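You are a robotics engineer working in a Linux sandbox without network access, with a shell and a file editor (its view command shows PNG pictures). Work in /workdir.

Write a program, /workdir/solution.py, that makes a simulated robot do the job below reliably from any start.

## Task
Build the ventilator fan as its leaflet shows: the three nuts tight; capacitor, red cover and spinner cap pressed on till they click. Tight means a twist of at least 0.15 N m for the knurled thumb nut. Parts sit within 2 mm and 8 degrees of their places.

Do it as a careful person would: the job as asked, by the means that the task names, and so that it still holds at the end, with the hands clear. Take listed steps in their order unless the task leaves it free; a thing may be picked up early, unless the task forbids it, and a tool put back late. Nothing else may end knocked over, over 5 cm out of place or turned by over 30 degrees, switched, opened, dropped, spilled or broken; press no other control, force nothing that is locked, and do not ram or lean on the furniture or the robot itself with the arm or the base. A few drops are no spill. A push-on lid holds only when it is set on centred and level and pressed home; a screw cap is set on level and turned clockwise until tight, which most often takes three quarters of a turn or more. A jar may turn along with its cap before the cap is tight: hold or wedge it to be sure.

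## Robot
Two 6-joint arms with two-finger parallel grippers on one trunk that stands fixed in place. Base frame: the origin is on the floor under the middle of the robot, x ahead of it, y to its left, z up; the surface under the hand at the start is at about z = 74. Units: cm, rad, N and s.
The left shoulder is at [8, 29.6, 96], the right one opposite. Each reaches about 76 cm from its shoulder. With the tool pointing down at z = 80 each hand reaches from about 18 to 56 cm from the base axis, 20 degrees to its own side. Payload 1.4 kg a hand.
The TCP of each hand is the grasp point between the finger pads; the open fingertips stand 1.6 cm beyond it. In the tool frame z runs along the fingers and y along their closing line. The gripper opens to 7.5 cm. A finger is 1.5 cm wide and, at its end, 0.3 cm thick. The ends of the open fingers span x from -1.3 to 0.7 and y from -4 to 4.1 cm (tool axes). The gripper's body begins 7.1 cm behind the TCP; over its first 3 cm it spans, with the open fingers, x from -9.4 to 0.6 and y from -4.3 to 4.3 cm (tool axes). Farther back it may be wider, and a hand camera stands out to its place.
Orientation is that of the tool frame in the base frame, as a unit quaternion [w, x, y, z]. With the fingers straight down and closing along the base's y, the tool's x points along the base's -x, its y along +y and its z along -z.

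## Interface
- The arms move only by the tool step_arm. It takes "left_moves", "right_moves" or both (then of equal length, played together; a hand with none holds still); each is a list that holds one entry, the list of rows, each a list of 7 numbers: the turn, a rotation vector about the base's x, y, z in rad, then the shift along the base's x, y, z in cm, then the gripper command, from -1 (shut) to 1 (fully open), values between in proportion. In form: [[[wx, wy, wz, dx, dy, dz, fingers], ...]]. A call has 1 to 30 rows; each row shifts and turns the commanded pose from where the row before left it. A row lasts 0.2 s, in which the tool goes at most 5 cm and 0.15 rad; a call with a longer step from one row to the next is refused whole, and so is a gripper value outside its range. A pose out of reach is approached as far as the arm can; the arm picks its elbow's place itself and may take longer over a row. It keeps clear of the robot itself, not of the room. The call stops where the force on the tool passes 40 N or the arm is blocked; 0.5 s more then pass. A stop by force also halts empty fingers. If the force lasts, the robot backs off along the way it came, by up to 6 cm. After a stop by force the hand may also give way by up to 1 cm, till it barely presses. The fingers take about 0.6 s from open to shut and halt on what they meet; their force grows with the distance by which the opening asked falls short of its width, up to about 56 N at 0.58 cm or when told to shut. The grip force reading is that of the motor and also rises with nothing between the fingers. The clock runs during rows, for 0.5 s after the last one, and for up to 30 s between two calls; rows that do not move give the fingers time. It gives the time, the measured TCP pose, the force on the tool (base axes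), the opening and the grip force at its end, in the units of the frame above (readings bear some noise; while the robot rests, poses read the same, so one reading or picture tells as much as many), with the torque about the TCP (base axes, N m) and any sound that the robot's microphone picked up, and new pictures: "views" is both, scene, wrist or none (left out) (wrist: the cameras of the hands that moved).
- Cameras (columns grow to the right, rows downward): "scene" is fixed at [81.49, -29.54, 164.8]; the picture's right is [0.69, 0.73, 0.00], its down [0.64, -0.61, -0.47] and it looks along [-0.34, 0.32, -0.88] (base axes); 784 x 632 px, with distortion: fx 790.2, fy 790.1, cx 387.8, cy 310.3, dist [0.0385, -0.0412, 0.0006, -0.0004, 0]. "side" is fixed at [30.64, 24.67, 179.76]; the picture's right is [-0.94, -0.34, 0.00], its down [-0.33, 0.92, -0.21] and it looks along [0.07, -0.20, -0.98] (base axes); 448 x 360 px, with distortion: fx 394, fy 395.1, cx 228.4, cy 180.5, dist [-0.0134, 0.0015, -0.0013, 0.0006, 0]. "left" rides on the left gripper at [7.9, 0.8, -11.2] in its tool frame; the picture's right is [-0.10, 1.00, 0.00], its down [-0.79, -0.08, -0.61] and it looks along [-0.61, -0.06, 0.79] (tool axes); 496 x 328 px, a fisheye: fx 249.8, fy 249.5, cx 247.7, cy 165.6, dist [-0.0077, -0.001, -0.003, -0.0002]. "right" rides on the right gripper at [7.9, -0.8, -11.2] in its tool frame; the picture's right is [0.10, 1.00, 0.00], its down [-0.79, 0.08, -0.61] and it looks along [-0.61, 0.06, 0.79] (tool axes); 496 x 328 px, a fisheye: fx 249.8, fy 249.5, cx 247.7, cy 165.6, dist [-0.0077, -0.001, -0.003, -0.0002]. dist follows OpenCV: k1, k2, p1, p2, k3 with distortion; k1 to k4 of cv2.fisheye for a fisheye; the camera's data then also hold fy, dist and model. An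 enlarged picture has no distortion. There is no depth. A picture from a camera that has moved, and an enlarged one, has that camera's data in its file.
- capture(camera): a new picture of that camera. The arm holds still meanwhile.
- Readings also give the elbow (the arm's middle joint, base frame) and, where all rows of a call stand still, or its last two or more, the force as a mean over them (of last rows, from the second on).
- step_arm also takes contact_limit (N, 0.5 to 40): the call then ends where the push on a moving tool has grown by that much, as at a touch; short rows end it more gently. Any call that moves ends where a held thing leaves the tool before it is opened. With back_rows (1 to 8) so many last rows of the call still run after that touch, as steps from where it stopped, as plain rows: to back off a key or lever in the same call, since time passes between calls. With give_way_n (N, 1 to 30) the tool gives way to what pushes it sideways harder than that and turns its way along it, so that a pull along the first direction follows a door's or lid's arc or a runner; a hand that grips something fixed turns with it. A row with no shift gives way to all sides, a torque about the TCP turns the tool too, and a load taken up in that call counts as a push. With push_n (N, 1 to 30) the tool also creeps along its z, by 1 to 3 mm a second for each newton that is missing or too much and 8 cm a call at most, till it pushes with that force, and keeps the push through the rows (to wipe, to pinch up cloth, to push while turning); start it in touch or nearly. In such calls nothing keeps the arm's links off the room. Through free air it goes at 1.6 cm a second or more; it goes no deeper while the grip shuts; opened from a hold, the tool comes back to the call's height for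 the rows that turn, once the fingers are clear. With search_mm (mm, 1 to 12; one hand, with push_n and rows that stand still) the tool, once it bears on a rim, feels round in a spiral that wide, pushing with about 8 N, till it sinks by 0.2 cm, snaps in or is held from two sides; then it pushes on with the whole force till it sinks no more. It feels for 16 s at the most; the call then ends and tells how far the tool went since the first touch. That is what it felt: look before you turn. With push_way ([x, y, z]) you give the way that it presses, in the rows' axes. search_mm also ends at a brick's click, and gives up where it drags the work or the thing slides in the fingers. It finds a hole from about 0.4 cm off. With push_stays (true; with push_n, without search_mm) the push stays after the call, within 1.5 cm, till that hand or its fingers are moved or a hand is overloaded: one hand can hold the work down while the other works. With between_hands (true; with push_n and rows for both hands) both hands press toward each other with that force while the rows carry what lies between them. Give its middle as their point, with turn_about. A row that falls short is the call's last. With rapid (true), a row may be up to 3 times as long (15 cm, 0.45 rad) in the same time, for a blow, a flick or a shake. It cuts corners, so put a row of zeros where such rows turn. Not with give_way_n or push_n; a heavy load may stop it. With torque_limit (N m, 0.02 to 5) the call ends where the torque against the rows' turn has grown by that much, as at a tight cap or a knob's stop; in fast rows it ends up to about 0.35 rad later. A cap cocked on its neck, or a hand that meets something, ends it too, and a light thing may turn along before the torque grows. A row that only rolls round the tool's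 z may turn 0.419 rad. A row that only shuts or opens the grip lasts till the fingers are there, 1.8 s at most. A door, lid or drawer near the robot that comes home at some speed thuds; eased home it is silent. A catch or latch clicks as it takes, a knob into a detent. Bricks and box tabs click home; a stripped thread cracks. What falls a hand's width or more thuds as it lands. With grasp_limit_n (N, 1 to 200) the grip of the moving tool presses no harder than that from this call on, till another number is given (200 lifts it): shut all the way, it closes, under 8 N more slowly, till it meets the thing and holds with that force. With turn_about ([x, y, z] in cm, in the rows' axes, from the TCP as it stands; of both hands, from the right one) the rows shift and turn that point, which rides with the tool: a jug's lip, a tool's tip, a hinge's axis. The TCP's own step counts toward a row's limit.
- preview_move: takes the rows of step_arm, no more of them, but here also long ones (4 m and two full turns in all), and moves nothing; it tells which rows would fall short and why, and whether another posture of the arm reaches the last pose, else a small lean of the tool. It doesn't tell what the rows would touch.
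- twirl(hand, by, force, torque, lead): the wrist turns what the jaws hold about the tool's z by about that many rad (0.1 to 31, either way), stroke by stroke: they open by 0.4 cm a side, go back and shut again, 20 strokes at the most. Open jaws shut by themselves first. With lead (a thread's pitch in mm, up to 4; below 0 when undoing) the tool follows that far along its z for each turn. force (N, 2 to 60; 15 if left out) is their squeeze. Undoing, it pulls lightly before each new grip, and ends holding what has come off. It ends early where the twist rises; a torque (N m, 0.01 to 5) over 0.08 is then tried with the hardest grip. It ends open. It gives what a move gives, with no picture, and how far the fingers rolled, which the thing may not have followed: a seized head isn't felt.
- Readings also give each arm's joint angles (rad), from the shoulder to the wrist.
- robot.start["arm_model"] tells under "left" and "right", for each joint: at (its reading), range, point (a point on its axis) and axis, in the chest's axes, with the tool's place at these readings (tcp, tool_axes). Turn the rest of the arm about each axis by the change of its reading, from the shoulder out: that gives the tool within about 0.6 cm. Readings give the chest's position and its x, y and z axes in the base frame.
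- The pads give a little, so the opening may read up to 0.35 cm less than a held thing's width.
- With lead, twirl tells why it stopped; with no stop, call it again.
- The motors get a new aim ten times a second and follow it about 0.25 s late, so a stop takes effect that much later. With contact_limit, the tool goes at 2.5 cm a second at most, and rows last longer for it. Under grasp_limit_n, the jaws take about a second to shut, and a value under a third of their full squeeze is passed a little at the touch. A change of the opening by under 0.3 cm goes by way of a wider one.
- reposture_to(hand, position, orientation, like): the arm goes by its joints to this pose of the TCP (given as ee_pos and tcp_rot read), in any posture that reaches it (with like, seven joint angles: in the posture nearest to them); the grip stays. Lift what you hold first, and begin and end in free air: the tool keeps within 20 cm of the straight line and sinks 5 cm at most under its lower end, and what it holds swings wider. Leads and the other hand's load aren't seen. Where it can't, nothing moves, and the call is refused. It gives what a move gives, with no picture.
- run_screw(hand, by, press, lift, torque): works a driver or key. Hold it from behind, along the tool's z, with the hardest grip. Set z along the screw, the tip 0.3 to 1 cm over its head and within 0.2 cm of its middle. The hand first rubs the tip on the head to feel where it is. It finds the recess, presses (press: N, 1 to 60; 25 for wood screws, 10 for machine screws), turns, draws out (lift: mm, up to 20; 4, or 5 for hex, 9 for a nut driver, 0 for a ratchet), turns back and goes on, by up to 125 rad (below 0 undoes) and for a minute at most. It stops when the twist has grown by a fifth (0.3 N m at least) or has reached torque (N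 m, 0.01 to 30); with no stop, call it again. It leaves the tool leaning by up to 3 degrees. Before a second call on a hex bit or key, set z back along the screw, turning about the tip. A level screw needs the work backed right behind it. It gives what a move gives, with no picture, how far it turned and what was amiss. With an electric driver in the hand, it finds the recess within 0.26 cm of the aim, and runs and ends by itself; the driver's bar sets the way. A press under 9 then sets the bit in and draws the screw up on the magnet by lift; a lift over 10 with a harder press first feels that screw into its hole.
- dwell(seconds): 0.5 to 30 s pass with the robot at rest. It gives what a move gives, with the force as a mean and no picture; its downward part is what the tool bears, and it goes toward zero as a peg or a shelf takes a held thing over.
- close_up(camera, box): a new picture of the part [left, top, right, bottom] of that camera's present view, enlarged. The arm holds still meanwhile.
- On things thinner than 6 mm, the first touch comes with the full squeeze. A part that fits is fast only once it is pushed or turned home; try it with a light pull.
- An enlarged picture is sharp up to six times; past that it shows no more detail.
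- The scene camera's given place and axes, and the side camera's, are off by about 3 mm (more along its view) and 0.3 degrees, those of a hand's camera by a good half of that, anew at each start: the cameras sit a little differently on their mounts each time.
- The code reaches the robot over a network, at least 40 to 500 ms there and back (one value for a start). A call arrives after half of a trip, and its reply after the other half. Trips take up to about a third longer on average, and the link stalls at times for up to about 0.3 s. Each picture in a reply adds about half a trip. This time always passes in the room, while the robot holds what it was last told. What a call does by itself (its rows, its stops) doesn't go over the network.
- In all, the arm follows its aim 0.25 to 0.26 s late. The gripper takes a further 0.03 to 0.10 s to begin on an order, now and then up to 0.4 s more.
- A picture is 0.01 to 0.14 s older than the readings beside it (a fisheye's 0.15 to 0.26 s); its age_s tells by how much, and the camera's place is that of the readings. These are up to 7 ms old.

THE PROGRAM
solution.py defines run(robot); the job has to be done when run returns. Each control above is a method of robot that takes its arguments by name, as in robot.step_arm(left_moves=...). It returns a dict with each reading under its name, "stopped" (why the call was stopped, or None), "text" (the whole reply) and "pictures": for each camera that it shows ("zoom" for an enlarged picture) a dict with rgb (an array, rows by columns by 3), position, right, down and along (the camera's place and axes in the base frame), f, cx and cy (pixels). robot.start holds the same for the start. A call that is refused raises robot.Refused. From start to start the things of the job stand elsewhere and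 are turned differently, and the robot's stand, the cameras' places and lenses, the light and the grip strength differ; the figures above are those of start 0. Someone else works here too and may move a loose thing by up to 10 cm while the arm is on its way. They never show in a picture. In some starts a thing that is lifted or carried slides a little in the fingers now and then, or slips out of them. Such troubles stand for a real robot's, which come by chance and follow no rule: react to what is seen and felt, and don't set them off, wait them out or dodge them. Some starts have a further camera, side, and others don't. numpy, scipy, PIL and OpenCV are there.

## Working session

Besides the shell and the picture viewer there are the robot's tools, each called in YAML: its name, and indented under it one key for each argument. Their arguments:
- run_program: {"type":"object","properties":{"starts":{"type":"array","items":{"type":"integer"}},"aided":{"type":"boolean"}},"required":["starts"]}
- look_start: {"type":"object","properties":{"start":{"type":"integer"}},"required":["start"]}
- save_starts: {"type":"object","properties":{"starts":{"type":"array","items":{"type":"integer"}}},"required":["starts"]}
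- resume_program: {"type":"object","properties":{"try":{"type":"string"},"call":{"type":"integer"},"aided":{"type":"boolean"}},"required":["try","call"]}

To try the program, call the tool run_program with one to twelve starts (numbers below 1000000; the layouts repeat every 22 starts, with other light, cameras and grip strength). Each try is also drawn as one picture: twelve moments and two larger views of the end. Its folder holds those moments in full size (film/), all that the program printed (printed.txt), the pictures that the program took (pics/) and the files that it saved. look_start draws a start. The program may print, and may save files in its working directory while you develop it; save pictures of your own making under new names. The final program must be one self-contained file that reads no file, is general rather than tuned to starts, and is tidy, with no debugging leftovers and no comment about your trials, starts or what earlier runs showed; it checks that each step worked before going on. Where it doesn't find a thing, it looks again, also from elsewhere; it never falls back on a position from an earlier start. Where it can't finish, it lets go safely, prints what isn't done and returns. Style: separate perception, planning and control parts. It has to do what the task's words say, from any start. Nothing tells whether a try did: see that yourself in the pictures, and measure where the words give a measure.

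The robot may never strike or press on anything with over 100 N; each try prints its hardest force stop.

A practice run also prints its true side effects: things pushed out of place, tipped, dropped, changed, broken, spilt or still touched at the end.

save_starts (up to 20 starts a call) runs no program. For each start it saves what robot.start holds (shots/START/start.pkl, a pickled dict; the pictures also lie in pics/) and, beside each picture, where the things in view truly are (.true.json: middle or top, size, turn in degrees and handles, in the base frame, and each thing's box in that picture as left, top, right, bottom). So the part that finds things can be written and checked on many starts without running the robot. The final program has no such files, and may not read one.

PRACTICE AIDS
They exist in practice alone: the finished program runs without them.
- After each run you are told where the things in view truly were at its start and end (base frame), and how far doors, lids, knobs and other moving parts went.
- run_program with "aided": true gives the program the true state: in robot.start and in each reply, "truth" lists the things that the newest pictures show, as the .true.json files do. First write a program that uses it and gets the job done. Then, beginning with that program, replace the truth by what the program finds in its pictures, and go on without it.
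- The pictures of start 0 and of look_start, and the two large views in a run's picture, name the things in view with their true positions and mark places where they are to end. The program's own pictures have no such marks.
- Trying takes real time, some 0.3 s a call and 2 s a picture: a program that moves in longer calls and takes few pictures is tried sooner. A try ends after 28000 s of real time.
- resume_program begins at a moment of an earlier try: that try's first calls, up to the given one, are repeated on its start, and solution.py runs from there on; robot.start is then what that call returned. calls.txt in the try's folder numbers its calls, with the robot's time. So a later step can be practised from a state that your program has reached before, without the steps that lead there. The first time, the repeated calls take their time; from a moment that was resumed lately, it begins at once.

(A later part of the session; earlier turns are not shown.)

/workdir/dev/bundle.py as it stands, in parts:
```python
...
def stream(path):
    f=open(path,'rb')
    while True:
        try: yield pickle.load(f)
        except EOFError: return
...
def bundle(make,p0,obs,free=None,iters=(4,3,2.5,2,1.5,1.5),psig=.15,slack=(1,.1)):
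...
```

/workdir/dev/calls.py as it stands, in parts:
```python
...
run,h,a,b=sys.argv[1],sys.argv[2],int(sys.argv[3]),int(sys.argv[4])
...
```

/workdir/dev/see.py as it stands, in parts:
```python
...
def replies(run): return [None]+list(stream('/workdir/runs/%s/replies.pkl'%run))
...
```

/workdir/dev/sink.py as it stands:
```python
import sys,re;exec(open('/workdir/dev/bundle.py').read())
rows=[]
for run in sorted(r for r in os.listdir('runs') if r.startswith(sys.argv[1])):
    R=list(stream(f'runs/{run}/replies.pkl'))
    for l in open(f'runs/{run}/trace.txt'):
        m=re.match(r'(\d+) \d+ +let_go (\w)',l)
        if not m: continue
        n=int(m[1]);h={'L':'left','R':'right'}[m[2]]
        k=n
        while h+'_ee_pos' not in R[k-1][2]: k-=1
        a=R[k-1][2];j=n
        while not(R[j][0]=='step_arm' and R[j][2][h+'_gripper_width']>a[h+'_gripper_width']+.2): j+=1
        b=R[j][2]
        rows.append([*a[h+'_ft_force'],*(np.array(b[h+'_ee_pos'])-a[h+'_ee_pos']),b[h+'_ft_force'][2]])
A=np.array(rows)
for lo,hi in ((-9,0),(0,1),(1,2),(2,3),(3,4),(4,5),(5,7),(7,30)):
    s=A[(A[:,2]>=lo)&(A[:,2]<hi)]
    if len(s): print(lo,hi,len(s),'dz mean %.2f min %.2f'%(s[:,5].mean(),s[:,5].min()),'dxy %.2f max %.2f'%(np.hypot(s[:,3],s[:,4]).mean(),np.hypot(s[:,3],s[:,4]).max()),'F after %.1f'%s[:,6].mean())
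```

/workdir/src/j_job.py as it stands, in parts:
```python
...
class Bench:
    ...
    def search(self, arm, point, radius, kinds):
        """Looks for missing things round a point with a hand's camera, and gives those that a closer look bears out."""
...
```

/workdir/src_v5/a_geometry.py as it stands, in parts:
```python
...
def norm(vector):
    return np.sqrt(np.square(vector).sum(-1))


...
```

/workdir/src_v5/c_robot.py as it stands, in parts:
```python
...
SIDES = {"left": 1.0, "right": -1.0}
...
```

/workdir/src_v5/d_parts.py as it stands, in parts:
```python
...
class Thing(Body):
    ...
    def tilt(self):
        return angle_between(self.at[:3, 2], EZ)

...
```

```bash
cd /workdir && cat src/c_robot.py src/d_parts.py && cat dev/ed.py dev/trace.py build.sh
```

```text
# ======================================================================================
# Models: the arms and their grippers
# ======================================================================================

SIDES = {"left": 1.0, "right": -1.0}
LOWEST = np.array([-2.583, -1.535, 0.3, -1.535, 0.035, -2.059])
HIGHEST = np.array([3.019, 2.059, 3.054, 1.535, 3.106, 2.059])
UPPER_ARM, FOREARM, WRIST, HAND = 26.4, np.array([24.5, 0, 6.0]), 7.4, np.array([4.4, 0, 16.63])
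DOWN = np.diag([-1.0, 1, -1])
FINGERTIP, WIDEST = 1.6, 7.5


def tool_turn(heading, tilt=0.0):
    """Fingers that close level and lean from straight down toward a heading."""
    return rot([0, 0, heading]) @ rot([0, -tilt, 0]) @ DOWN


class Linkage:
    """The six joints of one arm."""

    def __init__(self, side, chest):
        self.sign = SIDES[side]
        self.base = np.array(chest) + [6, 30 * self.sign, 0]

    def chain(self, q):
        """The tool's pose, and a point on each joint's axis."""
        swivel = rot([0, 0, -self.sign * q[0]])
        shoulder = self.base + 2 * swivel[:, 0]
        elbow = shoulder + swivel @ [UPPER_ARM * np.sin(q[1]), 0, UPPER_ARM * np.cos(q[1])]
        wrist = elbow + swivel @ rot([0, q[1] + q[2] - np.pi / 2, 0]) @ FOREARM
        turn = swivel @ rot([0, q[1] + q[2] + q[3] - np.pi, 0])
        knuckle = wrist - WRIST * turn[:, 2]
        turn = turn @ rot([self.sign * (q[4] - np.pi / 2), 0, 0]) @ rot([0, 0, self.sign * q[5]]) @ DOWN
        return pose(turn, knuckle + turn @ HAND), np.array([self.base, shoulder, elbow, wrist, knuckle])

    def tool(self, q):
        return self.chain(q)[0]

    def joints(self, tool):
        """The joint angles for a pose of the tool, whatever their limits; None if it is too far."""
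        x, y, z = tool[:3, 3] - tool[:3, :3] @ HAND - self.base
        swivel = np.arctan2(y, x)
        turn = rot([0, 0, -swivel]) @ tool[:3, :3] @ DOWN
        pitch, roll = np.arctan2(turn[0, 2], turn[2, 2]), np.arctan2(turn[1, 0], turn[1, 1])
        lean = -np.arcsin(np.clip(turn[1, 2], -1, 1))
        out, up, lower = np.hypot(x, y) - 2 + WRIST * np.sin(pitch), z + WRIST * np.cos(pitch), norm(FOREARM)
        cosine = (out ** 2 + up ** 2 - UPPER_ARM ** 2 - lower ** 2) / (2 * UPPER_ARM * lower)
        if abs(cosine) > 1:
            return None
        bend = np.arccos(cosine)
        shoulder = np.arctan2(out, up) - np.arctan2(lower * np.sin(bend), UPPER_ARM + lower * cosine)
        elbow = bend + np.arctan2(FOREARM[2], FOREARM[0])
        return np.array([-self.sign * swivel, shoulder, elbow, pitch - shoulder - elbow + np.pi,
                         np.pi / 2 + self.sign * lean, self.sign * roll])

    def loads(self, q):
        """Roughly the torques of the arm's own weight on its three level joints, in N m."""
        tool, points = self.chain(q)
        out = unit(points[1] - points[0])
        masses = np.array([points[2], points[3], (points[4] + tool[:3, 3]) / 2]) @ out
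        return np.array([0.1 * (masses[k:] - points[k + 1] @ out).sum() for k in range(3)])


def limit_margin(q):
    return min((q - LOWEST).min(), (HIGHEST - q).min())


FINGER_SECTIONS = [(FINGERTIP, -0.55, 0.22), (-1.1, -3.2, 0.65), (-3.9, -6.0, 2.1), (-5.0, -9.4, 2.8),
                   (-6.6, -9.4, 2.8)]
PALM = [Box((10.2, 9.2, 2.4), (-4.5, 0, -7.8), weight=0), Box((7, 6, 14), (-5, 0, -16), weight=0)]
CAMERA_MOUNT = [Box((10, 2, 1.2), (3.5, 0, -12.2), weight=0),
                Hull([(x, y, z) for x, z in ((8.9, -10.4), (6.9, -12), (10.4, -12.4), (8.4, -13.9)) for y in (-2, 2)])]


@functools.cache
def finger_solids(tenths):
    """Both fingers at an opening in mm; each section gives z, the least x and the thickness."""
    return [Hull([(x, side * (tenths / 20 + y), z) for z, least, thickness in pair
                  for x in (least, 0.6) for y in (0, thickness)])
            for pair in itertools.pairwise(FINGER_SECTIONS) for side in (-1, 1)]


def gripper_body(tool, opening):
    return Body(finger_solids(round(10 * opening)) + PALM, tool)


# ======================================================================================
# Models: the fan's parts. Each has its origin in the middle of its underside
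# ======================================================================================

STUDS = [4.8 * np.array([np.cos(a), np.sin(a)]) for a in np.radians([-90, 30, 150])]
CLIP, HOLDER, ROTOR_FOOT = (-6.2, -4.8), (5.8, -5.2), 1.13


def sleeve(bore, radius, low, high, colour, x=0.0, y=0.0, chamfer=0.0, **options):
    profile = [(bore, low), (radius, low), (radius, high), (bore, high)]
    if chamfer:
        profile[2:] = [(radius, high), (bore + chamfer, high), (bore, high - chamfer)]
    return Lathe(profile, colour, x, y, **options)


def ears(low, high, bore, colour):
    solids = []
    for x, y in STUDS:
        solids.append(sleeve(bore, 0.75, low, high, colour, x, y))
        solids.append(Box((1.2, 1.1, high - low), (0.8 * x, 0.8 * y, (low + high) / 2), colour,
                          np.arctan2(y, x), weight=0))
    return solids


class Kind:
    """What all things of one sort share.

    patch is what catches the eye: its colour, its width and the height of its middle. period is the turn
    about z after which they look the same (0 for any turn). bands are the places for the fingers: the
    width there, and from which height to which. contrast is under 1 where its edges show faintly.
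    """

    def __init__(self, name, solids, patch, period=0.0, bands=(), two_ended=False, contrast=1.0):
        self.name, self.solids, self.patch, self.contrast = name, solids, patch, contrast
        self.period, self.bands, self.two_ended = period, bands, two_ended
        self.outline = Body(solids).outline()
        self.height, self.radius = self.outline[:, 2].max(), norm(self.outline[:, :2]).max()
        self.middle = EZ * self.height / 2
        self.cloud = np.vstack([solid.cloud() for solid in solids])


FRAME = Kind("frame", [
    Box((17, 15, 0.3), (0, 0, 0.55), "plate", bevel=0.08),
    Box((5.0, 1.6, 0.01), (0, 5.83, 0.705), "white"),
    Lathe([(2.75, 0.7), (3.34, 0.7), (3.34, 2.85), (3.03, 2.85), (3.03, 2.4), (2.75, 2.4)], "grey", blind=[0]),
    sleeve(1.54, 2.75, 0.7, 0.9, "grey", blind=[0, 1]),
    Lathe([(1.21, 0.7), (1.54, 0.7), (1.54, 1.79), (1.29, 1.79), (1.21, 1.71)], "grey", blind=[0, 1]),
    sleeve(0.58, 1.21, 0.7, 1.2, "grey", blind=[0, 1]),
    sleeve(1.28, 1.53, 0.7, 2.1, "black", *CLIP, chamfer=0.13),
    Box((3.18, 2.2, 0.97), (*HOLDER, 1.185), "brown", bevel=0.03),
    Box((2.48, 1.3, 0.01), (*HOLDER, 1.675), "brown"),
    *ears(0.7, 1.4, 0.0, "grey"),
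    *(Lathe([(0, 1.4), (0.22, 1.4), (0.22, 6.55), (0.1, 6.7), (0, 6.7)], "steel", *stud) for stud in STUDS),
    sleeve(0, 0.5, 0, 0.4, "grey", weight=0),
], ("grey", 6.7, 1.8), 2 * np.pi, [(6.7, 1.3, 2.85)])
BOARD = Kind("board", [
    Box((27.05, 16.25, 1.2), (0, 0, 0.6), "wood", bevel=0.1),
    sleeve(0.48, 1.58, 1.2, 2.05, "brown", 10.5),
    *(sleeve(0, 0.2, 1.2, 2.7, "steel", 5.1, y) for y in (-5.4, 0, 5.4)),
    *(sleeve(0, 0.22, 1.2, 1.7, "steel", *at) for at in ((-5.7, -5.4), (-5.7, 0), (-5.7, 5.4), (-0.3, 5.4))),
], ("wood", 20, 1.0), 2 * np.pi)
LEAFLET = Kind("leaflet", [
    Sheet([(0, -21, 0), (0, 21, 0), (15.3, 21, 25.7), (15.3, -21, 25.7), (0, -21, 0)], "white"),
    Sheet([(0, -21, 0), (19.5, -21, 0), (19.5, 21, 0), (0, 21, 0)], "white"),
], ("white", 35, 13), 2 * np.pi)
CAPACITOR = Kind("capacitor", [
    Lathe([(0, 0), (1.26, 0), (1.26, 2.1), (1.26, 3.9), (1.26, 4.83), (1.12, 5.0), (0, 5.0)],
          ["white", "blank", "print", "white", "white", "white", "white"], blind=[2, 3]),
], ("white", 3.2, 2.5), bands=[(2.5, 2.2, 4.8)])
FUSE = Kind("fuse carrier", [
    Box((2.4, 1.2, 2.0), (0, 0, 1.0), "blank", bevel=0.1),
    Box((1.7, 0.8, 0.1), (0, 0, 1.95), "print", weight=0),
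], ("white", 2.2, 1.0), np.pi, [((2.4, 1.2), 0.85, 2.0)])
COVER = Kind("red cover", [
    Box((3.9, 2.9, 3.1), (0, 0, 1.55), "red", bevel=0.25),
], ("red", 4.0, 1.55), np.pi, [((3.9, 2.9), 1.0, 2.9)])
TUBE = Kind("tube", [
    sleeve(0.27, 0.6, 0, 4.0, "black", chamfer=0.08),
], ("black", 2.0, 2.0), bands=[(1.2, 1.5, 4.0)], two_ended=True)
BEARING = Kind("bearing", [
    Lathe([(0.42, 0), (0.6, 0), (0.95, 0), (1.2, 0), (1.2, 0.75), (1.15, 0.8), (0.95, 0.8), (0.6, 0.8), (0.47, 0.8),
           (0.42, 0.75)], ["steel", "red", "steel", "steel", "steel", "steel", "red", "steel", "steel", "steel"]),
], ("red", 2.2, 0.7), bands=[(2.4, 0.3, 0.8)], two_ended=True)
STATOR = Kind("stator", [
    sleeve(1.75, 3.0, 0.78, 3.02, "steel"),
    Lathe([(1.9, 3.05), (2.6, 3.05), (2.61, 3.44), (2.5, 3.7), (2.25, 3.8), (2.0, 3.7), (1.89, 3.44)], "copper",
          smooth=range(7), blind=[0, 1]),
    sleeve(1.9, 2.6, 0, 0.75, "copper", weight=0),
], ("copper", 6.0, 3.2), bands=[(6.0, 1.6, 3.0)], two_ended=True)
ROTOR = Kind("rotor", [
    sleeve(0, 0.39, 0, 1.46, "steel", blind=[2]),
    sleeve(0, 1.636, 1.46, 3.47, "steel"),
    sleeve(0, 0.39, 3.47, 6.27, "steel"),
    Lathe([(0, 6.27), (0.288, 6.27), (0.288, 9.9), (0.2, 10), (0, 10)], "steel"),
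], ("steel", 3.3, 2.5), bands=[(0.78, 4.7, 6.2), (0.58, 6.7, 9.8)], contrast=0.7)
SPACER = Kind("nylon spacer", [
    sleeve(0.42, 0.75, 0, 1.0, "white", chamfer=0.06),
], ("white", 1.5, 0.5), bands=[(1.5, 0.25, 1.0)], two_ended=True)
SHIELD = Kind("end shield", [
    sleeve(1.2, 3.35, 0, 1.57, "grey", blind=[0, 3]),
    sleeve(0.57, 1.58, 1.57, 2.75, "grey", blind=[0]),
    *ears(1.25, 1.6, 0.28, "grey"),
], ("grey", 6.7, 1.3), 2 * np.pi / 3, [(3.16, 1.8, 2.75)])
NUT = Kind("nut", [
    Lathe([(0.26, 0), (0.7, 0), (0.7, 0.48), (1.063, 0.48), (1.063, 1.4), (0.29, 1.4), (0.26, 1.37)], "brass"),
], ("brass", 2.2, 0.9), bands=[(2.16, 0.48, 1.4)])
COLLAR = Kind("collar", [
    sleeve(0.315, 0.9, 0, 0.9, "orange", chamfer=0.05),
], ("orange", 1.8, 0.5), bands=[(1.8, 0.2, 0.9)], two_ended=True)
BLADE = [(1.3, -0.58, 0.25), (3.73, -1.73, 0.25), (4.95, -2.12, 0.25), (5.83, -1.6, 0.25), (6.2, 0, 0.7),
         (5.83, 1.6, 1.15), (4.95, 2.12, 1.15), (3.73, 1.73, 1.15), (1.3, 0.58, 1.15)]
PROPELLER = Kind("propeller", [
    Lathe([(0.31, 0), (1.49, 0), (1.49, 2.12), (1.41, 2.2), (0.31, 2.2)], "teal"),
    *(Sheet(carry(upright(0, 0, 0, k * 2 * np.pi / 5), BLADE), "teal") for k in range(5)),
], ("teal", 11.0, 0.9), 2 * np.pi / 5, [(3.0, 1.35, 2.2)])
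CAP = Kind("spinner cap", [
    Lathe([(0.3, 0.08), (0.38, 0), (1.1, 0), (1.1, 1.18), (0.92, 1.58), (0.42, 2.02), (0, 2.02), (0, 0.7), (0.3, 0.7)],
          "white", smooth=[0, 3, 4, 5], blind=[8]),
], ("white", 2.2, 0.9), bands=[(2.2, 0.25, 1.18)])


class Thing(Body):
    """One thing in the room.

    error is how far off its place may be, and rival another pose that would have looked the same.
    fitted are the parts that it bears; misses counts the failed tries to take it.
    """

    def __init__(self, kind, at, error=0.6):
        super().__init__(kind.solids, at)
        self.kind, self.error, self.fitted = kind, error, []
        self.rival, self.doubtful, self.misses = None, False, 0

    @property
    def middle(self):
        return carry(self.at, self.kind.middle)

    @property
    def tilt(self):
        return angle_between(self.at[:3, 2], EZ)

    def outline(self):
        return carry(self.at, self.kind.outline)

    def end_for_end(self):
        """The pose in which the thing would lie the other way round."""
        across = EY if abs(self.at[2, 1]) > 0.7 else EX
        return self.at @ turned(np.eye(4), np.pi * across, self.kind.middle)

    def move_to(self, at):
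        for part in self.fitted:
            part.at = at @ inverse(self.at) @ part.at
        self.at = at


class Step:
    """A part's place on the frame.

    gates are its heights where it meets what guides it in. leans are those that the hand may have, short is
    how far over its seat the fingers may leave it, and rim the opening at which they can press on its top.
    """

    def __init__(self, kind, place, gates, rim, period=0.0, leans=(0.0,), short=0.0, on_shaft=False, clicks=False):
        self.kind, self.place, self.gates = kind, pose(None, place), [gate - place[2] for gate in gates]
        self.rim, self.period, self.leans, self.short = rim, period, leans, short
        self.on_shaft, self.clicks = on_shaft, clicks
        self.fitter, self.done = None, False


def leaflet():
    foot, shoulder, tip = ROTOR_FOOT, ROTOR_FOOT + 6.27, ROTOR_FOOT + 10
    return [
        Step(CAPACITOR, (*CLIP, 0.8), [2.1], 0.6, clicks=True),
        Step(FUSE, (*HOLDER, 1.1), [1.67], 0.2, np.pi),
        Step(COVER, (*HOLDER, 0.7), [3.1, 1.67], 1.0, np.pi, clicks=True),
        *(Step(TUBE, (*stud, 1.4), [6.7], 0.7, short=0.5) for stud in STUDS),
        Step(BEARING, (0, 0, 1.2), [1.79], 1.5, short=0.5),
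        Step(STATOR, (0, 0, 1.62), [2.85, 2.07], 4.3),
        Step(ROTOR, (0, 0, foot), [3.98, 3.2, 2.0], 0.1, leans=degrees(-35, 55)),
        Step(SPACER, (0, 0, foot + 3.47), [tip, shoulder], 1.0, short=1.0, on_shaft=True),
        Step(BEARING, (0, 0, foot + 4.47), [tip, shoulder], 1.5, short=0.5, on_shaft=True),
        Step(SHIELD, (0, 0, 4.17), [tip - 1.4, 5.45], 2.0, 2 * np.pi / 3, on_shaft=True),
        *(Step(NUT, (*stud, 5.77), [6.7], 1.2) for stud in STUDS),
        Step(COLLAR, (0, 0, shoulder), [tip], 1.0, short=0.5, on_shaft=True),
        Step(PROPELLER, (0, 0, shoulder + 0.9), [tip], 1.6, on_shaft=True),
        Step(CAP, (0, 0, shoulder + 3.1), [tip], 0.9, on_shaft=True, clicks=True),
    ]


KIT = [BOARD, FRAME] + [step.kind for step in leaflet()]


def sub(path, old, new, count=1):
    path='/workdir/src/'+path if '/' not in path else path
    s=open(path).read(); assert old in s,(path,old); open(path,'w').write(s.replace(old,new,count))
def between(path, a, b, new):
    path='/workdir/src/'+path if '/' not in path else path
    s=open(path).read(); i=s.index(a); j=s.index(b,i) if b else len(s); open(path,'w').write(s[:i]+new+s[j:])
G,H,I,J,D,F,E_='g_finding.py','h_planning.py','i_arm.py','j_job.py','d_parts.py','f_calibration.py','e_fitting.py'
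# dev only: tracing and recording
import pickle,time,os,json
np.set_printoptions(precision=2,suppress=True,linewidth=220,legacy='1.25')
_log=open('trace.txt','w');_depth=[0];_link=[None];_fits=open('fits.pkl','wb');_n=[0]
def say(*a):
    t=_link[0].readings['t'] if _link[0] else 0
    print('%d %.0f'%(_n[0],t),' '*_depth[0]+' '.join(str(x) for x in a),file=_log,flush=True)
def _fmt(x):
    if isinstance(x,Thing): return '%s%s'%(x.kind.name.split()[-1],np.round(x.at[:3,3],1))+(' T%d'%np.degrees(x.tilt) if x.tilt>.1 else '')
    if isinstance(x,Arm): return x.side[0].upper()
    if isinstance(x,np.ndarray): return str(x[:3,3] if x.shape==(4,4) else x) if x.size<=16 else '..'
    if type(x).__name__=='Step': return 'step:'+x.kind.name
    if isinstance(x,(float,np.floating)): return '%.2f'%x
    if isinstance(x,tuple): return ' '.join(map(_fmt,x))
    if isinstance(x,(int,str,bool,np.bool_)) or x is None: return str(x)
    return ''
def traced(owner,name,enter=True):
    f=getattr(owner,name)
    def g(self,*a,**k):
        if enter: say(name,*map(_fmt,a))
        _depth[0]+=1
        try: r=f(self,*a,**k)
        except Setback as e:
            if not getattr(e,'said',0): say('SETBACK',e);e.said=1
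            raise
        finally: _depth[0]-=1
        if not enter: say(name,*map(_fmt,a),'->',_fmt(r))
        return r
    setattr(owner,name,g)
LIMIT=[1900];_call=Link.call;_rec=open('replies.pkl','wb')
def _recorded(self,control,**k):
    _link[0]=self;r=_call(self,control,**k);_n[0]+=1
    pickle.dump((control,k,{**r,'pictures':{c:{a:b for a,b in p.items() if a!='rgb'} for c,p in r.get('pictures',{}).items()}}),_rec);_rec.flush()
    extra=[l[:300] for l in r['text'].split('\n') if 'out of reach' in l or not l.startswith(('t:','left','right','chest','stops so far','stopped'))] if control not in('close_up','capture') else []
    if r.get('t',0)>LIMIT[0]: raise RuntimeError('time cap')
    if extra or r.get('stopped'): say('!!',control,r.get('stopped'),*extra)
    return r
Link.call=_recorded
_search=search_pose
def search_pose(view,body,spread,others=(),*a,**k):
    views=[view];f=_search(view,body,spread,others,*a,**k);d=offset_between(body.at,f.at)
    name=[v.name for v in globals().values() if isinstance(v,Kind) and v.solids is body.solids]
    say('fit',*name,'s%.2f sh%.2f'%(f.score,f.share),'d',d[:3],np.round(np.degrees(d[3:]),1),'chi%.0f'%(d@np.linalg.solve(spread,d)))
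    def nm(o):
        if isinstance(o,Thing): return o.kind.name
        for kk in _ALL:
            if o.solids is kk.solids: return kk.name
        try: return round(20*o.solids[1].corners[:,1].min())
        except Exception: return None
    pickle.dump(dict(n=_n[0],name=name,cam=views[0].at,f=views[0].f,c=views[0].centre,prior=body.at,spread=spread,at=f.at,score=f.score,others=[(nm(o),o.at) for o in others]),_fits);_fits.flush()
    return f
_fmt0=_fmt
def _fmt(x):
    if isinstance(x,Errand): return '%s %s %s cost %.1f'%(type(x).__name__,_fmt0(x.arm),_fmt0(x.thing),x.cost)+(' tilt%d w%.1f o%.1f'%(np.degrees(angle_between(x.grip.tool[:3,2],-EZ)),x.grip.width,x.grip.opening) if x.grip else '')
    if isinstance(x,list): return '['+','.join(map(_fmt,x))+']'
    if isinstance(x,Kind): return x.name
    return _fmt0(x)
for _m in 'calibrate take rake put_down let_go survey recover reconsider sweep hover fit site_frame find_frame'.split(): traced(Job,_m)
for _m in 'set_in pass_gate press_home screw_on'.split(): traced(Fitter,_m)
for _m in 'lower misfit press_in reach_nut secure'.split(): traced(Fitter,_m,False)
traced(Job,'search',False);traced(Arm,'push');traced(Arm,'wiggle')
def _wrap(owner,name,after):
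    f=getattr(owner,name)
    def g(self,*a,**k):
        n=_n[0];r=f(self,*a,**k)
        try: after(self,n,r,*a)
        except Exception as e: say('trace error',name,repr(e)[:100])
        return r
    setattr(owner,name,g)
_wrap(Arm,'close_in',lambda s,n,r,goal,*a:say('close_in',_n[0]-n,offset_between(s.tool,goal)[:3],'%.1f'%np.degrees(norm(offset_between(s.tool,goal)[3:]))))
_wrap(Fitter,'lower',lambda s,n,r,*a:say('  h %.2f'%s.height,'F',s.arm.reading('ft_force')))
_wrap(Arm,'push',lambda s,n,r,*a:say('  z %.2f'%s.tool[2,3],'F',s.reading('ft_force')))
_wrap(Fitter,'turn_nut',lambda s,n,r,*a:say('turn',*map(_fmt,a),r,'turns %.2f w%.2f'%(s.turns,s.arm.opening),'T',s.arm.reading('wrist_torque'),'F',s.arm.reading('ft_force'),'e',(s.tool_at(s.nut_height)-s.arm.tool)[:3,3],'frame',s.room.frame.at[:2,3],'%.1f'%np.degrees(yaw_of(s.room.frame.at))))
_wrap(Job,'survey',lambda s,n,r:say('room',*[_fmt(t)+'?'*int(t.doubtful) for t in s.room.things if t.error>.5],'missing',_fmt(s.room.missing())))
_wrap(Job,'take',lambda s,n,r,e:say('held w%.2f'%e.arm.opening,offset_between(e.grip.hold,e.arm.hold)))
_wrap(Job,'fit',lambda s,n,r,step:(say('DONE',step.kind.name,'cpu %.0f'%time.process_time()),checkpoint(s,'s%d'%s.steps.index(step))))
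def _plain(v): return v.name if isinstance(v,Kind) else None
def checkpoint(job,tag):
    class P(pickle.Pickler):
        def persistent_id(self,o):
            if o is job.link.robot: return ('robot',)
            if isinstance(o,type) and globals().get(o.__name__) is o: return ('class',o.__name__)
            if isinstance(o,Kind): return ('kind',o.name)
            if isinstance(o,Setback): return ('none',)
            for k in _ALL:
                if o is k.solids: return ('solids',k.name)
    try:
        keep=job.link.readings;job.link.readings={k:v for k,v in keep.items() if k!='pictures'}
        with open('state_%s_%d.pkl'%(tag,_n[0]),'wb') as f: P(f).dump(job.__dict__)
    except Exception as e: say('no checkpoint',repr(e)[:100])
    job.link.readings=keep
_ALL=[v for v in list(globals().values()) if isinstance(v,Kind)]
def restore(path,robot):
    K={k.name:k for k in _ALL}
    class U(pickle.Unpickler):
        def persistent_load(self,p): return None if p[0]=='none' else robot if p[0]=='robot' else globals()[p[1]] if p[0]=='class' else K[p[1]] if p[0]=='kind' else K[p[1]].solids
    job=Job.__new__(Job);job.__dict__=U(open(path,'rb')).load();_link[0]=job.link
    return job

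_wrap(Job,'prepare',lambda s,n,r:(say('ROOM',*[_fmt(t) for t in s.room.things],'missing',_fmt(s.room.missing())),checkpoint(s,'p')))
_wrap(Job,'site_frame',lambda s,n,r:checkpoint(s,'f'))
_rec0=Job.recover
def _rec1(s,sb): checkpoint(s,'r');return _rec0(s,sb)
Job.recover=_rec1
_run=run
def run(robot):
    try: _run(robot)
    except Exception:
        import traceback
        tb=traceback.format_exc();say(tb);print('CRASH',tb[-300:])
#!/bin/bash
# usage: build.sh [extra dev files...]
cd /workdir; cat src/*.py "$@" | python -c "import sys;print(sys.stdin.read().rstrip())" > solution.py; python -m py_compile solution.py && wc -l solution.py
```

```bash
cd /workdir && cat src/f_calibration.py && cat dev/st.py dev/tr.sh dev/ts.sh dev/calls.py
```

```text
# ======================================================================================
# Perception: where a hand truly is
# ======================================================================================

class Calibration:
    """Learns from the hand's pictures how the true hand lies off its readings (a Kalman filter).

    The state: joint offsets, sag of the level joints, the base's error, the camera mount's error, an error
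    in height that only the stretched arm has and that changes from look to look, and the error in the pose
    of the thing last seen. midlines are the places along the tool's y at which held things have shown the
    middle between the fingers to be.
    """

    OFFSETS, SAG, BASE, MOUNT, FAR, THING = slice(0, 6), slice(6, 9), slice(9, 15), slice(15, 21), 21, slice(22, 28)

    def __init__(self, linkage, mount):
        self.linkage, self.mount = linkage, mount
        self.state = np.zeros(28)
        self.state[self.SAG] = 0.002
        self.spread = np.diag(np.square([0.05] * 6 + [0.0015] * 3 + [1.0, 1.0, 0.15] + [0.002] * 3
                                        + [0.15] * 3 + [0.003] * 3 + [0.35] + [1] * 6))
        self.last_seen, self.midlines = None, []

    def _bent(self, q, state):
        return state[self.OFFSETS] + np.r_[0, state[self.SAG] * self.linkage.loads(q), 0, 0]

    def _stand(self, state):
        return nudged(pose(None, self.linkage.base), state[self.BASE]) @ pose(None, -self.linkage.base)

    def _lift(self, tool, state):
        return EZ * state[self.FAR] * max(0, norm((tool[:3, 3] - self.linkage.base)[:2]) - 47) / 15

    def tool(self, q, state=None):
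        state = self.state if state is None else state
        tool = self._stand(state) @ self.linkage.tool(q + self._bent(q, state))
        return shifted(tool, self._lift(tool, state))

    def lens(self, state=None):
        """The camera's pose in the tool's frame."""
        return nudged(self.mount, (self.state if state is None else state)[self.MOUNT])

    def readings(self, tool, margin=0.02):
        """The joint readings at which the true tool has a pose; None if it is out of reach."""
        true = self.linkage.joints(inverse(self._stand(self.state)) @ shifted(tool, -self._lift(tool, self.state)))
        if true is None or limit_margin(true) < margin:
            return None
        q = true - self._bent(true - self.state[self.OFFSETS], self.state)
        return q if limit_margin(q) >= margin else None

    def _as_seen(self, q, state):
        """The last seen thing's pose from the camera."""
        return inverse(self.tool(q, state) @ self.lens(state)) @ nudged(self.last_seen, state[self.THING])

    def _slopes(self, q, state, camera):
        here = camera @ self._as_seen(q, state)
        return here, np.column_stack([offset_between(here, camera @ self._as_seen(q, state + 1e-5 * step)) / 1e-5
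                                      for step in np.eye(len(state))])

    def regard(self, at, spread):
        """Makes a thing the subject of the next pictures."""
        self.last_seen, self.state[self.THING] = at, 0
        self.spread[self.THING], self.spread[:, self.THING] = 0, 0
        self.spread[self.THING, self.THING] = spread
        for values in (self.state, self.spread, self.spread.T):
            values[self.FAR] *= 0.95
        self.spread[self.FAR, self.FAR] += 0.11 ** 2

    def expect(self, q, noise):
        """The camera's pose, where the subject should appear, and the spread of that."""
        camera = self.tool(q) @ self.lens()
        here, slopes = self._slopes(q, self.state, camera)
        return camera, here, slopes @ self.spread @ slopes.T + noise

    def learn(self, q, camera, fit, noise):
        """Takes in where the subject did appear, and gives its pose."""
        state = self.state
        for _ in range(3):
            here, slopes = self._slopes(q, state, camera)
            expected = slopes @ self.spread @ slopes.T + noise
            gain = self.spread @ slopes.T @ np.linalg.inv(expected)
            state = self.state + gain @ (offset_between(here, fit.at) + slopes @ (state - self.state))
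        kept = np.eye(len(state)) - gain @ slopes
        self.state, self.spread = state, kept @ self.spread @ kept.T + gain @ (noise + fit.spread) @ gain.T
        return nudged(self.last_seen, state[self.THING])


def resting_spread(thing):
    """How a thing at rest may lie off its pose."""
    error, spin = thing.error, 0.3 * thing.error if thing.kind.period else 1e-3
    if thing.tilt < 0.1:
        return spread_of([error, error, 0.06], [0.002, 0.002, spin / max(1, thing.kind.radius / 2)])
    pivot = thing.middle - thing.at[:3, 3]
    if abs(thing.tilt - np.pi / 2) < 0.1:
        return spread_of([error, error, 0.08], [0.02, 0.02, 0.15], pivot=pivot)
    return spread_of([error, error, 0.25], 0.2, pivot=pivot)


def model_noise(thing, eye):
    """The error that a model's own flaws leave in a fitted pose."""
    sight = thing.middle - eye
    flaw = 0.015 / max(thing.kind.radius, thing.kind.height / 3)
    axes = rot(swing(EZ, unit(sight)))
    return spread_of([0.02, 0.02, flaw * norm(sight)], flaw, axes, thing.middle - thing.at[:3, 3])


def locate(calibration, shot, thing, opening, others, least, again):
    """Corrects a thing's pose, and the calibration, from a hand's picture. It tells whether the thing is there."""
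    picture, q = shot
    if thing.rival is not None:
        def misfit(at):
            seen = sight(calibration, shot, Body(thing.solids, at), resting_spread(thing), opening, others)
            return norm(offset_between(at, seen.at)[:3]) - 6 * seen.score
        thing.at, thing.rival = min((thing.at, thing.rival), key=misfit), None
    if not again:
        calibration.regard(thing.at, resting_spread(thing))
    noise = model_noise(thing, picture["position"]) + again * spread_of(0.06, 0.002)
    camera, expected, spread = calibration.expect(q, noise)
    others = [gripper_body(calibration.tool(q), opening), *others]
    fit = search_pose(View(picture, camera), Body(thing.solids, expected), spread, others)
    offset = offset_between(expected, fit.at)
    if fit.score < least * thing.kind.contrast or fit.share < 0.15 or offset @ np.linalg.solve(spread, offset) > 40:
        return False
    thing.move_to(calibration.learn(q, camera, fit, noise))
    thing.error = 0.25
    return True


def sight(calibration, shot, body, spread, opening, others):
    """Fits a body to a hand's picture and leaves the calibration as it is."""
    picture, q = shot
    tool = calibration.tool(q)
    return search_pose(View(picture, tool @ calibration.lens()), body, spread, [gripper_body(tool, opening), *others])


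def fit_held(view, thing, expected, tool, across, others):
    """Fits a thing that should lie so in the fingers. It may be off by across towards one of them.

    It may lie a little off across the line of sight or, if that does not match, have slid up or down.
    A round thing may have spun about its axis. The faint edges of a white thing tell little about depth.
    """
    kind, pinch = thing.kind, carry(tool, EZ)
    depth, swivel = (0.04, 0.025) if kind.patch[0] == "white" else (0.12, 0.06)
    spins = [0, -0.07, 0.07] if kind.period and np.isscalar(kind.bands[0][0]) else [0]
    best, best_merit = None, 0.0
    for slide, swivel in ((0.15 * unit(np.cross(tool[:3, 1], pinch - view.eye)), swivel), (0.5 * EZ, 0.2)):
        spread = spread_of([depth, across, depth], [0.01, swivel, 0.01 + max(spins)], tool[:3, :3],
                           pinch - expected[:3, 3])
        spread[:3, :3] += np.outer(slide, slide)
        handicap = 1.25 if best else 1.0
        for spin, part in itertools.product(spins, np.linspace(-2.5, 2.5, 9)):
            start = Body(thing.solids, shifted(expected, part * slide) @ upright(0, 0, 0, spin))
            fit = (fit_pose if part else search_pose)(view, start, spread, others)
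            offset = offset_between(expected, fit.at)
            merit = fit.score / (1 + offset @ np.linalg.solve(spread, offset) / 40) / handicap
            if best is None or merit > best_merit:
                best, best_merit = fit, merit
        if best.score > 0.35:
            break
    return best


def locate_held(calibration, shot, thing, hold, centre, opening, others):
    """The tool's pose in the frame of the thing that it holds; None if the picture does not show it.

    centre is a point of the thing that lies midway between the fingers. The shaded side of a white thing
    looks like a finger, so such a thing is taken to lie where others did.
    """
    picture, q = shot
    tool, white = calibration.tool(q), thing.kind.patch[0] == "white"
    off_middle = np.median(calibration.midlines or 0) - carry(inverse(hold), centre)[1]
    expected = shifted(tool @ inverse(hold), off_middle * tool[:3, 1])
    fit = fit_held(View(picture, tool @ calibration.lens()), thing, expected, tool,
                   0.01 if white and calibration.midlines else 0.1, [gripper_body(tool, opening), *others])
    if fit.score > 0.3 and not white:
        calibration.midlines.append(carry(inverse(tool) @ fit.at, centre)[1])
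    return inverse(fit.at) @ tool if fit.score > 0.17 else None


exec(open('/workdir/dev/bundle.py').read())
def state(run,tag):
    path=glob.glob('/workdir/runs/%s/state_%s*.pkl'%(run,tag if '_' in tag else tag+'_'))[0]
    K=BYNAME
    class U(pickle.Unpickler):
        def persistent_load(self,p): return None if p[0] in('none','robot') else globals()[p[1]] if p[0]=='class' else K[p[1]] if p[0]=='kind' else K[p[1]].solids
    job=Job.__new__(Job);job.__dict__=U(open(path,'rb')).load();return job
def topview(room,name='a',extra=(),s=12):
    im=np.full((100*s,70*s,3),255,np.uint8)
    P=lambda p:np.round(np.stack([(p[:,0]-15)*s,(52-p[:,1])*s],1)).astype(np.int32)
    for t in list(room.things)+list(extra):
        o=t.outline();o=o[o[:,2]<TABLE+12] if getattr(t,'kind',None) is LEAFLET else o
        cv2.polylines(im,[cv2.convexHull(P(o))],True,(0,0,0) if isinstance(t,Thing) else (255,0,0),1)
        if isinstance(t,Thing): cv2.putText(im,t.kind.name.split()[-1][:4],tuple(P(t.middle[None])[0].tolist()),0,.4,(0,0,255),1)
    cv2.line(im,(0,int((52-room.left)*s)),(70*s,int((52-room.left)*s)),(0,150,0))
    return im
#!/bin/bash
# tr.sh run from to
awk -v a=$2 -v b=$3 '$1+0>=a && $1+0<=b && /^[0-9]/' /workdir/runs/$1/trace.txt | grep -vE "fit frame|find_frame False|recover $|  hover " | sed -E 's/^([0-9]+) [0-9]+ +/\1 /; s/ +/ /g; s/\[ /[/g' | cut -c1-${4:-150}
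#!/bin/bash
# ts.sh run from to width: short trace without fits
awk -v a=$2 -v b=$3 '$1+0>=a && $1+0<=b && /^[0-9]/' /workdir/runs/$1/trace.txt | grep -vE " fit [a-z ]+ s[0-9]| fit s[0-9]|find_frame False|recover $|  hover |close_in|let_go|  h [0-9-]|pass_gate|calibrate| lower " | sed -E 's/^([0-9]+) [0-9]+ +/\1 /; s/ +/ /g; s/\[ /[/g' | cut -c1-${4:-130}
import sys;exec(open('/workdir/dev/bundle.py').read())
run,h,a,b=sys.argv[1],sys.argv[2],int(sys.argv[3]),int(sys.argv[4])
R=list(stream(f'/workdir/runs/{run}/replies.pkl'))
for n in range(a,b+1):
    c,k,r=R[n-1]
    if h+'_ee_pos' not in r: print(n,c);continue
    m=np.array(k[h+'_moves'][0]) if h+'_moves' in k else np.zeros((0,7))
    print(n,c[:5],len(m),m[:,3:6].sum(0),np.degrees(m[:,:3].sum(0)).round(1),{a:b for a,b in k.items() if 'moves' not in a and a!='push_way'} or '',r['t'],r[h+'_ee_pos'],r[h+'_ft_force'],r[h+'_wrist_torque'][2],r[h+'_gripper_width'],r['stopped'] or '')
```

```bash
cd /workdir && export OPENBLAS_NUM_THREADS=1 && grep -n "pop" runs/016_start222/trace.txt | head; python dev/sink.py 016 2>&1 | tail -32
```

```text
692:974 1554   !! step_arm None heard: pop
-9 0 25 dz mean 0.08 min -0.29 dxy 0.17 max 0.62 F after -1.0
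0 1 18 dz mean -0.09 min -0.37 dxy 0.08 max 0.18 F after 0.5
1 2 58 dz mean -0.11 min -0.39 dxy 0.08 max 0.44 F after 1.1
2 3 76 dz mean -0.10 min -0.38 dxy 0.07 max 0.37 F after 1.2
3 4 37 dz mean -0.14 min -0.48 dxy 0.08 max 0.39 F after 1.5
4 5 10 dz mean -0.10 min -0.45 dxy 0.08 max 0.22 F after 0.6
5 7 19 dz mean -0.18 min -1.06 dxy 0.12 max 0.39 F after 1.8
7 30 14 dz mean -0.50 min -1.83 dxy 0.10 max 0.24 F after 1.1
```

```bash
cd /workdir && export OPENBLAS_NUM_THREADS=1 && dev/tr.sh 016_start222 945 1000 130 | head -70; python dev/calls.py 016_start222 right 962 976
```

```text
946 fit spinner cap s0.38 sh0.85 d [-0.03 -0.01 0.01] [-0.1 0.3 -0. ] chi0
948 close_in 2 [0.05 0.03 -0.09] 0.2
949 let_go L
952 fit spinner cap s0.48 sh1.00 d [0.12 0.04 -0.01] [0. 0.1 -0. ] chi0
952 take Fitting L cap[45.6 35.5 74. ] cost 1.7 tilt0 w2.2 o3.8
954 fit spinner cap s0.67 sh1.00 d [-0.17 -0.03 -0.02] [0.3 -0.2 -0. ] chi1
957 close_in 3 [0.05 0.05 -0.01] 0.2
960 fit spinner cap s0.46 sh0.75 d [0.16 0.03 -0.15] [-0.1 0.6 -0. ] chi3
960 held w2.04 [-0.27 -0. 0.16 -0. -0.01 -0. ]
960 set_in Fitting L cap[45.1 35.4 75.1] cost 1.7 tilt0 w2.2 o3.8
961 pass_gate 0.63 0.00
962 fit spinner cap s0.57 sh0.75 d [-0.05 -0.01 0.09] [-0.1 0.3 -0. ] chi0
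964 fit rotor s0.44 sh0.11 d [0.01 -0. 0.01] [0.1 0.5 -0. ] chi1
969 close_in 5 [0.01 -0.01 0.25] 0.3
970 lower 0.18 -> True
970 h -0.03 F [3.2, -3.5, 3.0]
970 push 14 2.40
971 !! step_arm None heard: snap
972 z 86.38 F [-1.7, 2.2, 6.3]
972 press_in -> True
972 let_go L
974 !! step_arm None heard: pop
977 fit spinner cap s0.05 sh0.66 d [-0.03 0.36 -0.26] [2.7 0.2 -0. ] chi16
977 misfit -> None
977 secure -> False
977 survey
989 room leaflet[73.8 -2.9 74. ] missing [spinner cap]
989 DONE spinner cap cpu 86
962 close_up
963 close_up
964 close_up
965 step_ 0 [0. 0. 0.] [0. 0. 0.]  1538.9 [19.86, -34.23, 104.65] [0.0, 0.9, 1.2] 0.01 4.44 
966 step_ 0 [0. 0. 0.] [0. 0. 0.]  1540.1 [19.86, -34.23, 104.65] [1.1, 0.2, 0.4] 0.01 4.44 
967 step_ 0 [0. 0. 0.] [0. 0. 0.]  1541.3 [19.86, -34.23, 104.65] [0.8, -0.2, 0.8] 0.0 4.44 
968 step_ 0 [0. 0. 0.] [0. 0. 0.]  1542.5 [19.86, -34.23, 104.65] [0.4, 0.5, 0.3] -0.01 4.44 
969 step_ 0 [0. 0. 0.] [0. 0. 0.]  1543.8 [19.86, -34.23, 104.65] [1.5, 0.4, 0.5] 0.02 4.44 
970 step_ 0 [0. 0. 0.] [0. 0. 0.]  1545.0 [19.83, -34.24, 104.65] [0.9, 0.5, 0.3] 0.04 4.44 
971 step_ 0 [0. 0. 0.] [0. 0. 0.] {'push_n': 14} 1548.0 [19.83, -34.24, 104.65] [0.4, 0.3, 0.1] 0.02 4.44 
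972 step_ 0 [0. 0. 0.] [0. 0. 0.] {'push_n': 1} 1550.7 [19.83, -34.24, 104.65] [0.3, 1.3, 0.3] 0.01 4.44 
973 step_ 0 [0. 0. 0.] [0. 0. 0.]  1551.7 [19.83, -34.24, 104.65] [0.5, -0.4, 0.7] 0.05 4.44 
974 step_ 0 [0. 0. 0.] [0. 0. 0.]  1553.5 [19.83, -34.24, 104.65] [1.5, -0.6, 0.4] 0.02 4.44 
975 step_ 0 [0. 0. 0.] [0. 0. 0.]  1554.7 [19.83, -34.24, 104.64] [0.9, 0.3, 0.2] 0.02 4.44 
976 close_up
```

```bash
cd /workdir && export OPENBLAS_NUM_THREADS=1 && python dev/calls.py 016_start222 left 968 976; cat > /tmp/s2.py <<'E'
exec(open('/workdir/dev/bundle.py').read())
for d in sorted(glob.glob('/workdir/runs/01[56]_start*')):
    R=list(stream(d+'/replies.pkl'))
    for h in('left','right'):
        prev=None;pc=None
        for n,(c,k,r) in enumerate(R):
            if h+'_ee_pos' not in r: continue
            if c=='step_arm' and h+'_moves' in k and prev is not None:
                m=np.array(k[h+'_moves'][0])
                if len(m)==2 and not m[:,:6].any() and r[h+'_gripper_width']>prev[h+'_gripper_width']+.25 and prev[h+'_grasp_force']>10:
                    dz=r[h+'_ee_pos'][2]-prev[h+'_ee_pos'][2]
                    if prev[h+'_ft_force'][2]>6 or dz<-.45: print(d[-12:],n+1,h[0],'F',prev[h+'_ft_force'],'dz %.2f'%dz,'w',prev[h+'_gripper_width'],'after',r[h+'_ft_force'][2],'push' if 'push_n' in pc else '', 'r %.0f'%norm((np.array(r[h+'_ee_pos'])-[6,30*SIDES[h],0])[:2]))
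            prev=r;pc=k
E
python /tmp/s2.py
```

```text
968 step_ 3 [ 0.01 -0.01 -0.32] [0. 0. 0.]  1542.5 [32.01, -7.71, 88.39] [6.6, -8.1, 1.3] -0.06 2.04 
969 step_ 3 [-0.04  0.1  -0.5 ] [0. 0. 0.]  1543.8 [31.97, -7.52, 87.64] [1.2, -0.7, 0.8] -0.01 2.04 
970 step_ 3 [-0.   -0.01 -1.05] [ 0.  0. -0.]  1545.0 [31.96, -7.64, 86.98] [3.2, -3.5, 3.0] -0.04 2.04 
971 step_ 12 [0. 0. 0.] [0. 0. 0.] {'push_n': 14} 1548.0 [31.9, -7.62, 86.71] [3.4, -3.8, 14.4] 0.01 2.04 
972 step_ 10 [0. 0. 0.] [0. 0. 0.] {'push_n': 1} 1550.7 [31.92, -7.62, 86.76] [-1.7, 2.2, 6.3] 0.01 2.04 
973 step_ 2 [0. 0. 0.] [0. 0. 0.]  1551.7 [31.89, -7.63, 85.7] [3.1, -2.7, 5.4] -0.01 2.88 
974 step_ 6 [-0.1   0.12  4.68] [-0.6 -0.4  0. ]  1553.5 [31.84, -7.46, 88.63] [-0.6, 1.9, -2.0] -0.01 2.88 
975 step_ 3 [-0.07 -0.06  1.71] [-1.  -0.5 -0.1]  1554.7 [31.86, -7.46, 90.32] [-0.9, 0.0, -1.1] 0.0 2.88 
976 close_up
015_start155 308 l F [-2.4, 2.0, 6.8] dz 0.13 w 2.08 after 0.2 push r 41
015_start156 247 l F [-1.8, 2.3, 6.5] dz -0.96 w 2.06 after 1.7 push r 46
015_start164 104 l F [-5.1, 0.4, 6.2] dz -0.98 w 1.09 after 1.7  r 31
015_start165 120 r F [-5.7, -0.7, 6.8] dz 0.13 w 2.29 after 0.2  r 40
015_start166 102 r F [-0.3, 2.0, 10.8] dz -1.12 w 5.9 after 2.5  r 31
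015_start167 91 r F [-0.6, -2.0, 10.6] dz -0.02 w 6.69 after 11.0  r 40
015_start168 245 r F [-1.1, -1.1, 6.8] dz -1.39 w 2.07 after 0.7 push r 40
015_start169 255 l F [-5.2, 9.3, 6.5] dz 0.17 w 2.07 after -0.8 push r 43
015_start172 120 r F [-7.6, -3.1, 9.9] dz -1.00 w 1.06 after 2.8  r 35
015_start173 315 r F [-0.6, -6.9, 6.6] dz -2.53 w 2.07 after 2.9 push r 33
016_start220 108 l F [-0.2, 0.9, 7.2] dz 0.10 w 2.34 after 0.4 push r 41
016_start220 233 l F [0.2, -0.4, 3.6] dz -0.46 w 1.06 after 0.9  r 37
016_start221 135 r F [-1.4, -0.3, 7.8] dz 0.10 w 2.35 after 0.1 push r 39
016_start221 245 r F [1.4, 2.2, 7.0] dz 0.16 w 2.81 after -1.3 push r 48
016_start222 158 l F [-0.4, 0.9, 7.6] dz -1.12 w 2.35 after 2.3 push r 43
016_start222 973 l F [-1.7, 2.2, 6.3] dz -1.06 w 2.04 after 5.4 push r 46
016_start222 225 r F [-1.3, 0.3, 6.6] dz -0.27 w 3.81 after 3.2 push r 33
016_start223 163 l F [-2.1, 1.8, 7.9] dz -1.74 w 2.38 after 0.9 push r 47
016_start224 94 l F [-1.2, 1.8, 8.2] dz 0.06 w 2.32 after -0.2 push r 45
016_start225 130 l F [0.7, -0.9, 7.1] dz 0.12 w 2.35 after 0.0 push r 37
016_start225 896 l F [-2.5, 2.5, 6.2] dz 0.11 w 2.06 after -1.1 push r 40
016_start225 199 r F [3.1, 1.8, 5.6] dz -0.58 w 2.84 after 3.5 push r 39
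016_start230 94 l F [1.9, -1.5, 7.5] dz -0.72 w 2.34 after 3.9 push r 37
016_start230 816 l F [1.6, 0.2, 6.1] dz -0.19 w 2.06 after 3.3 push r 41
016_start230 177 r F [0.3, -0.4, 8.1] dz 0.11 w 2.82 after -0.1 push r 38
016_start231 102 l F [-0.4, 1.4, 6.8] dz -0.68 w 2.35 after 2.7 push r 41
016_start231 322 r F [-0.7, 0.6, 7.9] dz 0.11 w 3.83 after -0.7 push r 35
016_start232 166 r F [-1.2, -1.1, 7.9] dz -1.83 w 2.34 after -0.2 push r 50
016_start232 233 r F [-0.6, -1.4, 7.9] dz -0.65 w 3.83 after 5.5 push r 43
016_start233 85 l F [0.5, 1.6, 6.9] dz -0.85 w 2.35 after 3.6 push r 50
016_start234 91 l F [8.6, -7.0, 7.1] dz -0.89 w 2.34 after 2.4 push r 47
016_start239 127 r F [0.9, 2.2, 8.2] dz -0.87 w 2.35 after 1.8 push r 32
016_start239 170 r F [-2.5, 0.5, 3.8] dz -0.48 w 2.28 after 2.1  r 33
016_start239 229 r F [0.2, -3.4, 6.2] dz -0.26 w 2.81 after 3.2 push r 31
```

```bash
cd /workdir && export OPENBLAS_NUM_THREADS=1 && grep -l "leant" runs/*/trace.txt; grep -h "leant" runs/*/trace.txt | cut -c1-150 | head -20; cat > /tmp/s3.py <<'E'
exec(open('/workdir/dev/bundle.py').read())
import re
rows=[]
for d in sorted(glob.glob('/workdir/runs/01[456]_start*')):
    R=list(stream(d+'/replies.pkl'))
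    L=open(d+'/trace.txt').read().splitlines()
    cur=None
    for i,l in enumerate(L):
        m=re.search(r' (take|rake) (\w+) ([LR]) (\w+).* tilt(\d+)',l)
        if m: cur=m;continue
        m=re.search(r'^(\d+) \d+ +close_in (\d+) \[(.*)\] ([\d.]+)',l)
        if m and cur:
            n=int(m[1]);h={'L':'left','R':'right'}[cur[3]];r=R[n-1][2]
            q=np.delete(r[h+'_joint angles'],2);e=np.array(m[3].split(),float)
            bad=any('SETBACK' in x for x in L[i:i+5])
            rows.append((q[2],int(cur[5]),norm(e),norm(e[:2]),bad,norm((np.array(r[h+'_ee_pos'])-[6,30*SIDES[h],0])[:2])))
            if bad: print(d[-12:],n,cur[2],cur[4],'tilt',cur[5],'elbow %.2f'%q[2],e,[x.split('SETBACK')[1] for x in L[i:i+5] if 'SETBACK' in x])
            cur=None
A=np.array(rows,float)
for lo,hi in ((0,.45),(.45,.55),(.55,.7),(.7,.9),(.9,1.2),(1.2,3)):
    for name,k in (('vert',A[:,1]<8),('tilt',A[:,1]>=8)):
        s=A[k&(A[:,0]>=lo)&(A[:,0]<hi)]
        if len(s): print(lo,hi,name,len(s),'err %.2f p90 %.2f xy %.2f bad %d r %.0f'%(s[:,2].mean(),np.percentile(s[:,2],90),s[:,3].mean(),s[:,4].sum(),s[:,5].mean()))
E
python /tmp/s3.py
```

```text
runs/015_start156/trace.txt
runs/016_start234/trace.txt
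121 249  !! step_arm None the right forearm leant on something, up to 5 N
122 251  !! step_arm None the right forearm leant on something, up to 5 N
123 252  !! step_arm None the right forearm leant on something, up to 4 N
124 254   !! step_arm None the right forearm leant on something, up to 6 N
125 256   !! step_arm None the right forearm leant on something, up to 7 N
170 300   !! step_arm None the right forearm leant on something, up to 8 N
172 302   !! step_arm None the right forearm leant on something, up to 8 N
173 304   !! step_arm None the right forearm leant on something, up to 21 N
174 306   !! step_arm None the right forearm leant on something, up to 28 N
175 308   !! step_arm None the right forearm leant on something, up to 28 N
176 309   !! step_arm None the right forearm leant on something, up to 16 N
181 317   !! step_arm None the right forearm leant on something, up to 8 N
182 320  !! step_arm None the right forearm leant on something, up to 5 N
184 324   !! step_arm None the right forearm leant on something, up to 7 N
186 327   !! step_arm None the right forearm leant on something, up to 7 NTraceback (most recent call last):
  File "/tmp/s3.py", line 14, in <module>
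    q=np.delete(r[h+'_joint angles'],2);e=np.array(m[3].split(),float)
                ~^^^^^^^^^^^^^^^^^^^
KeyError: 'left_joint angles'
```

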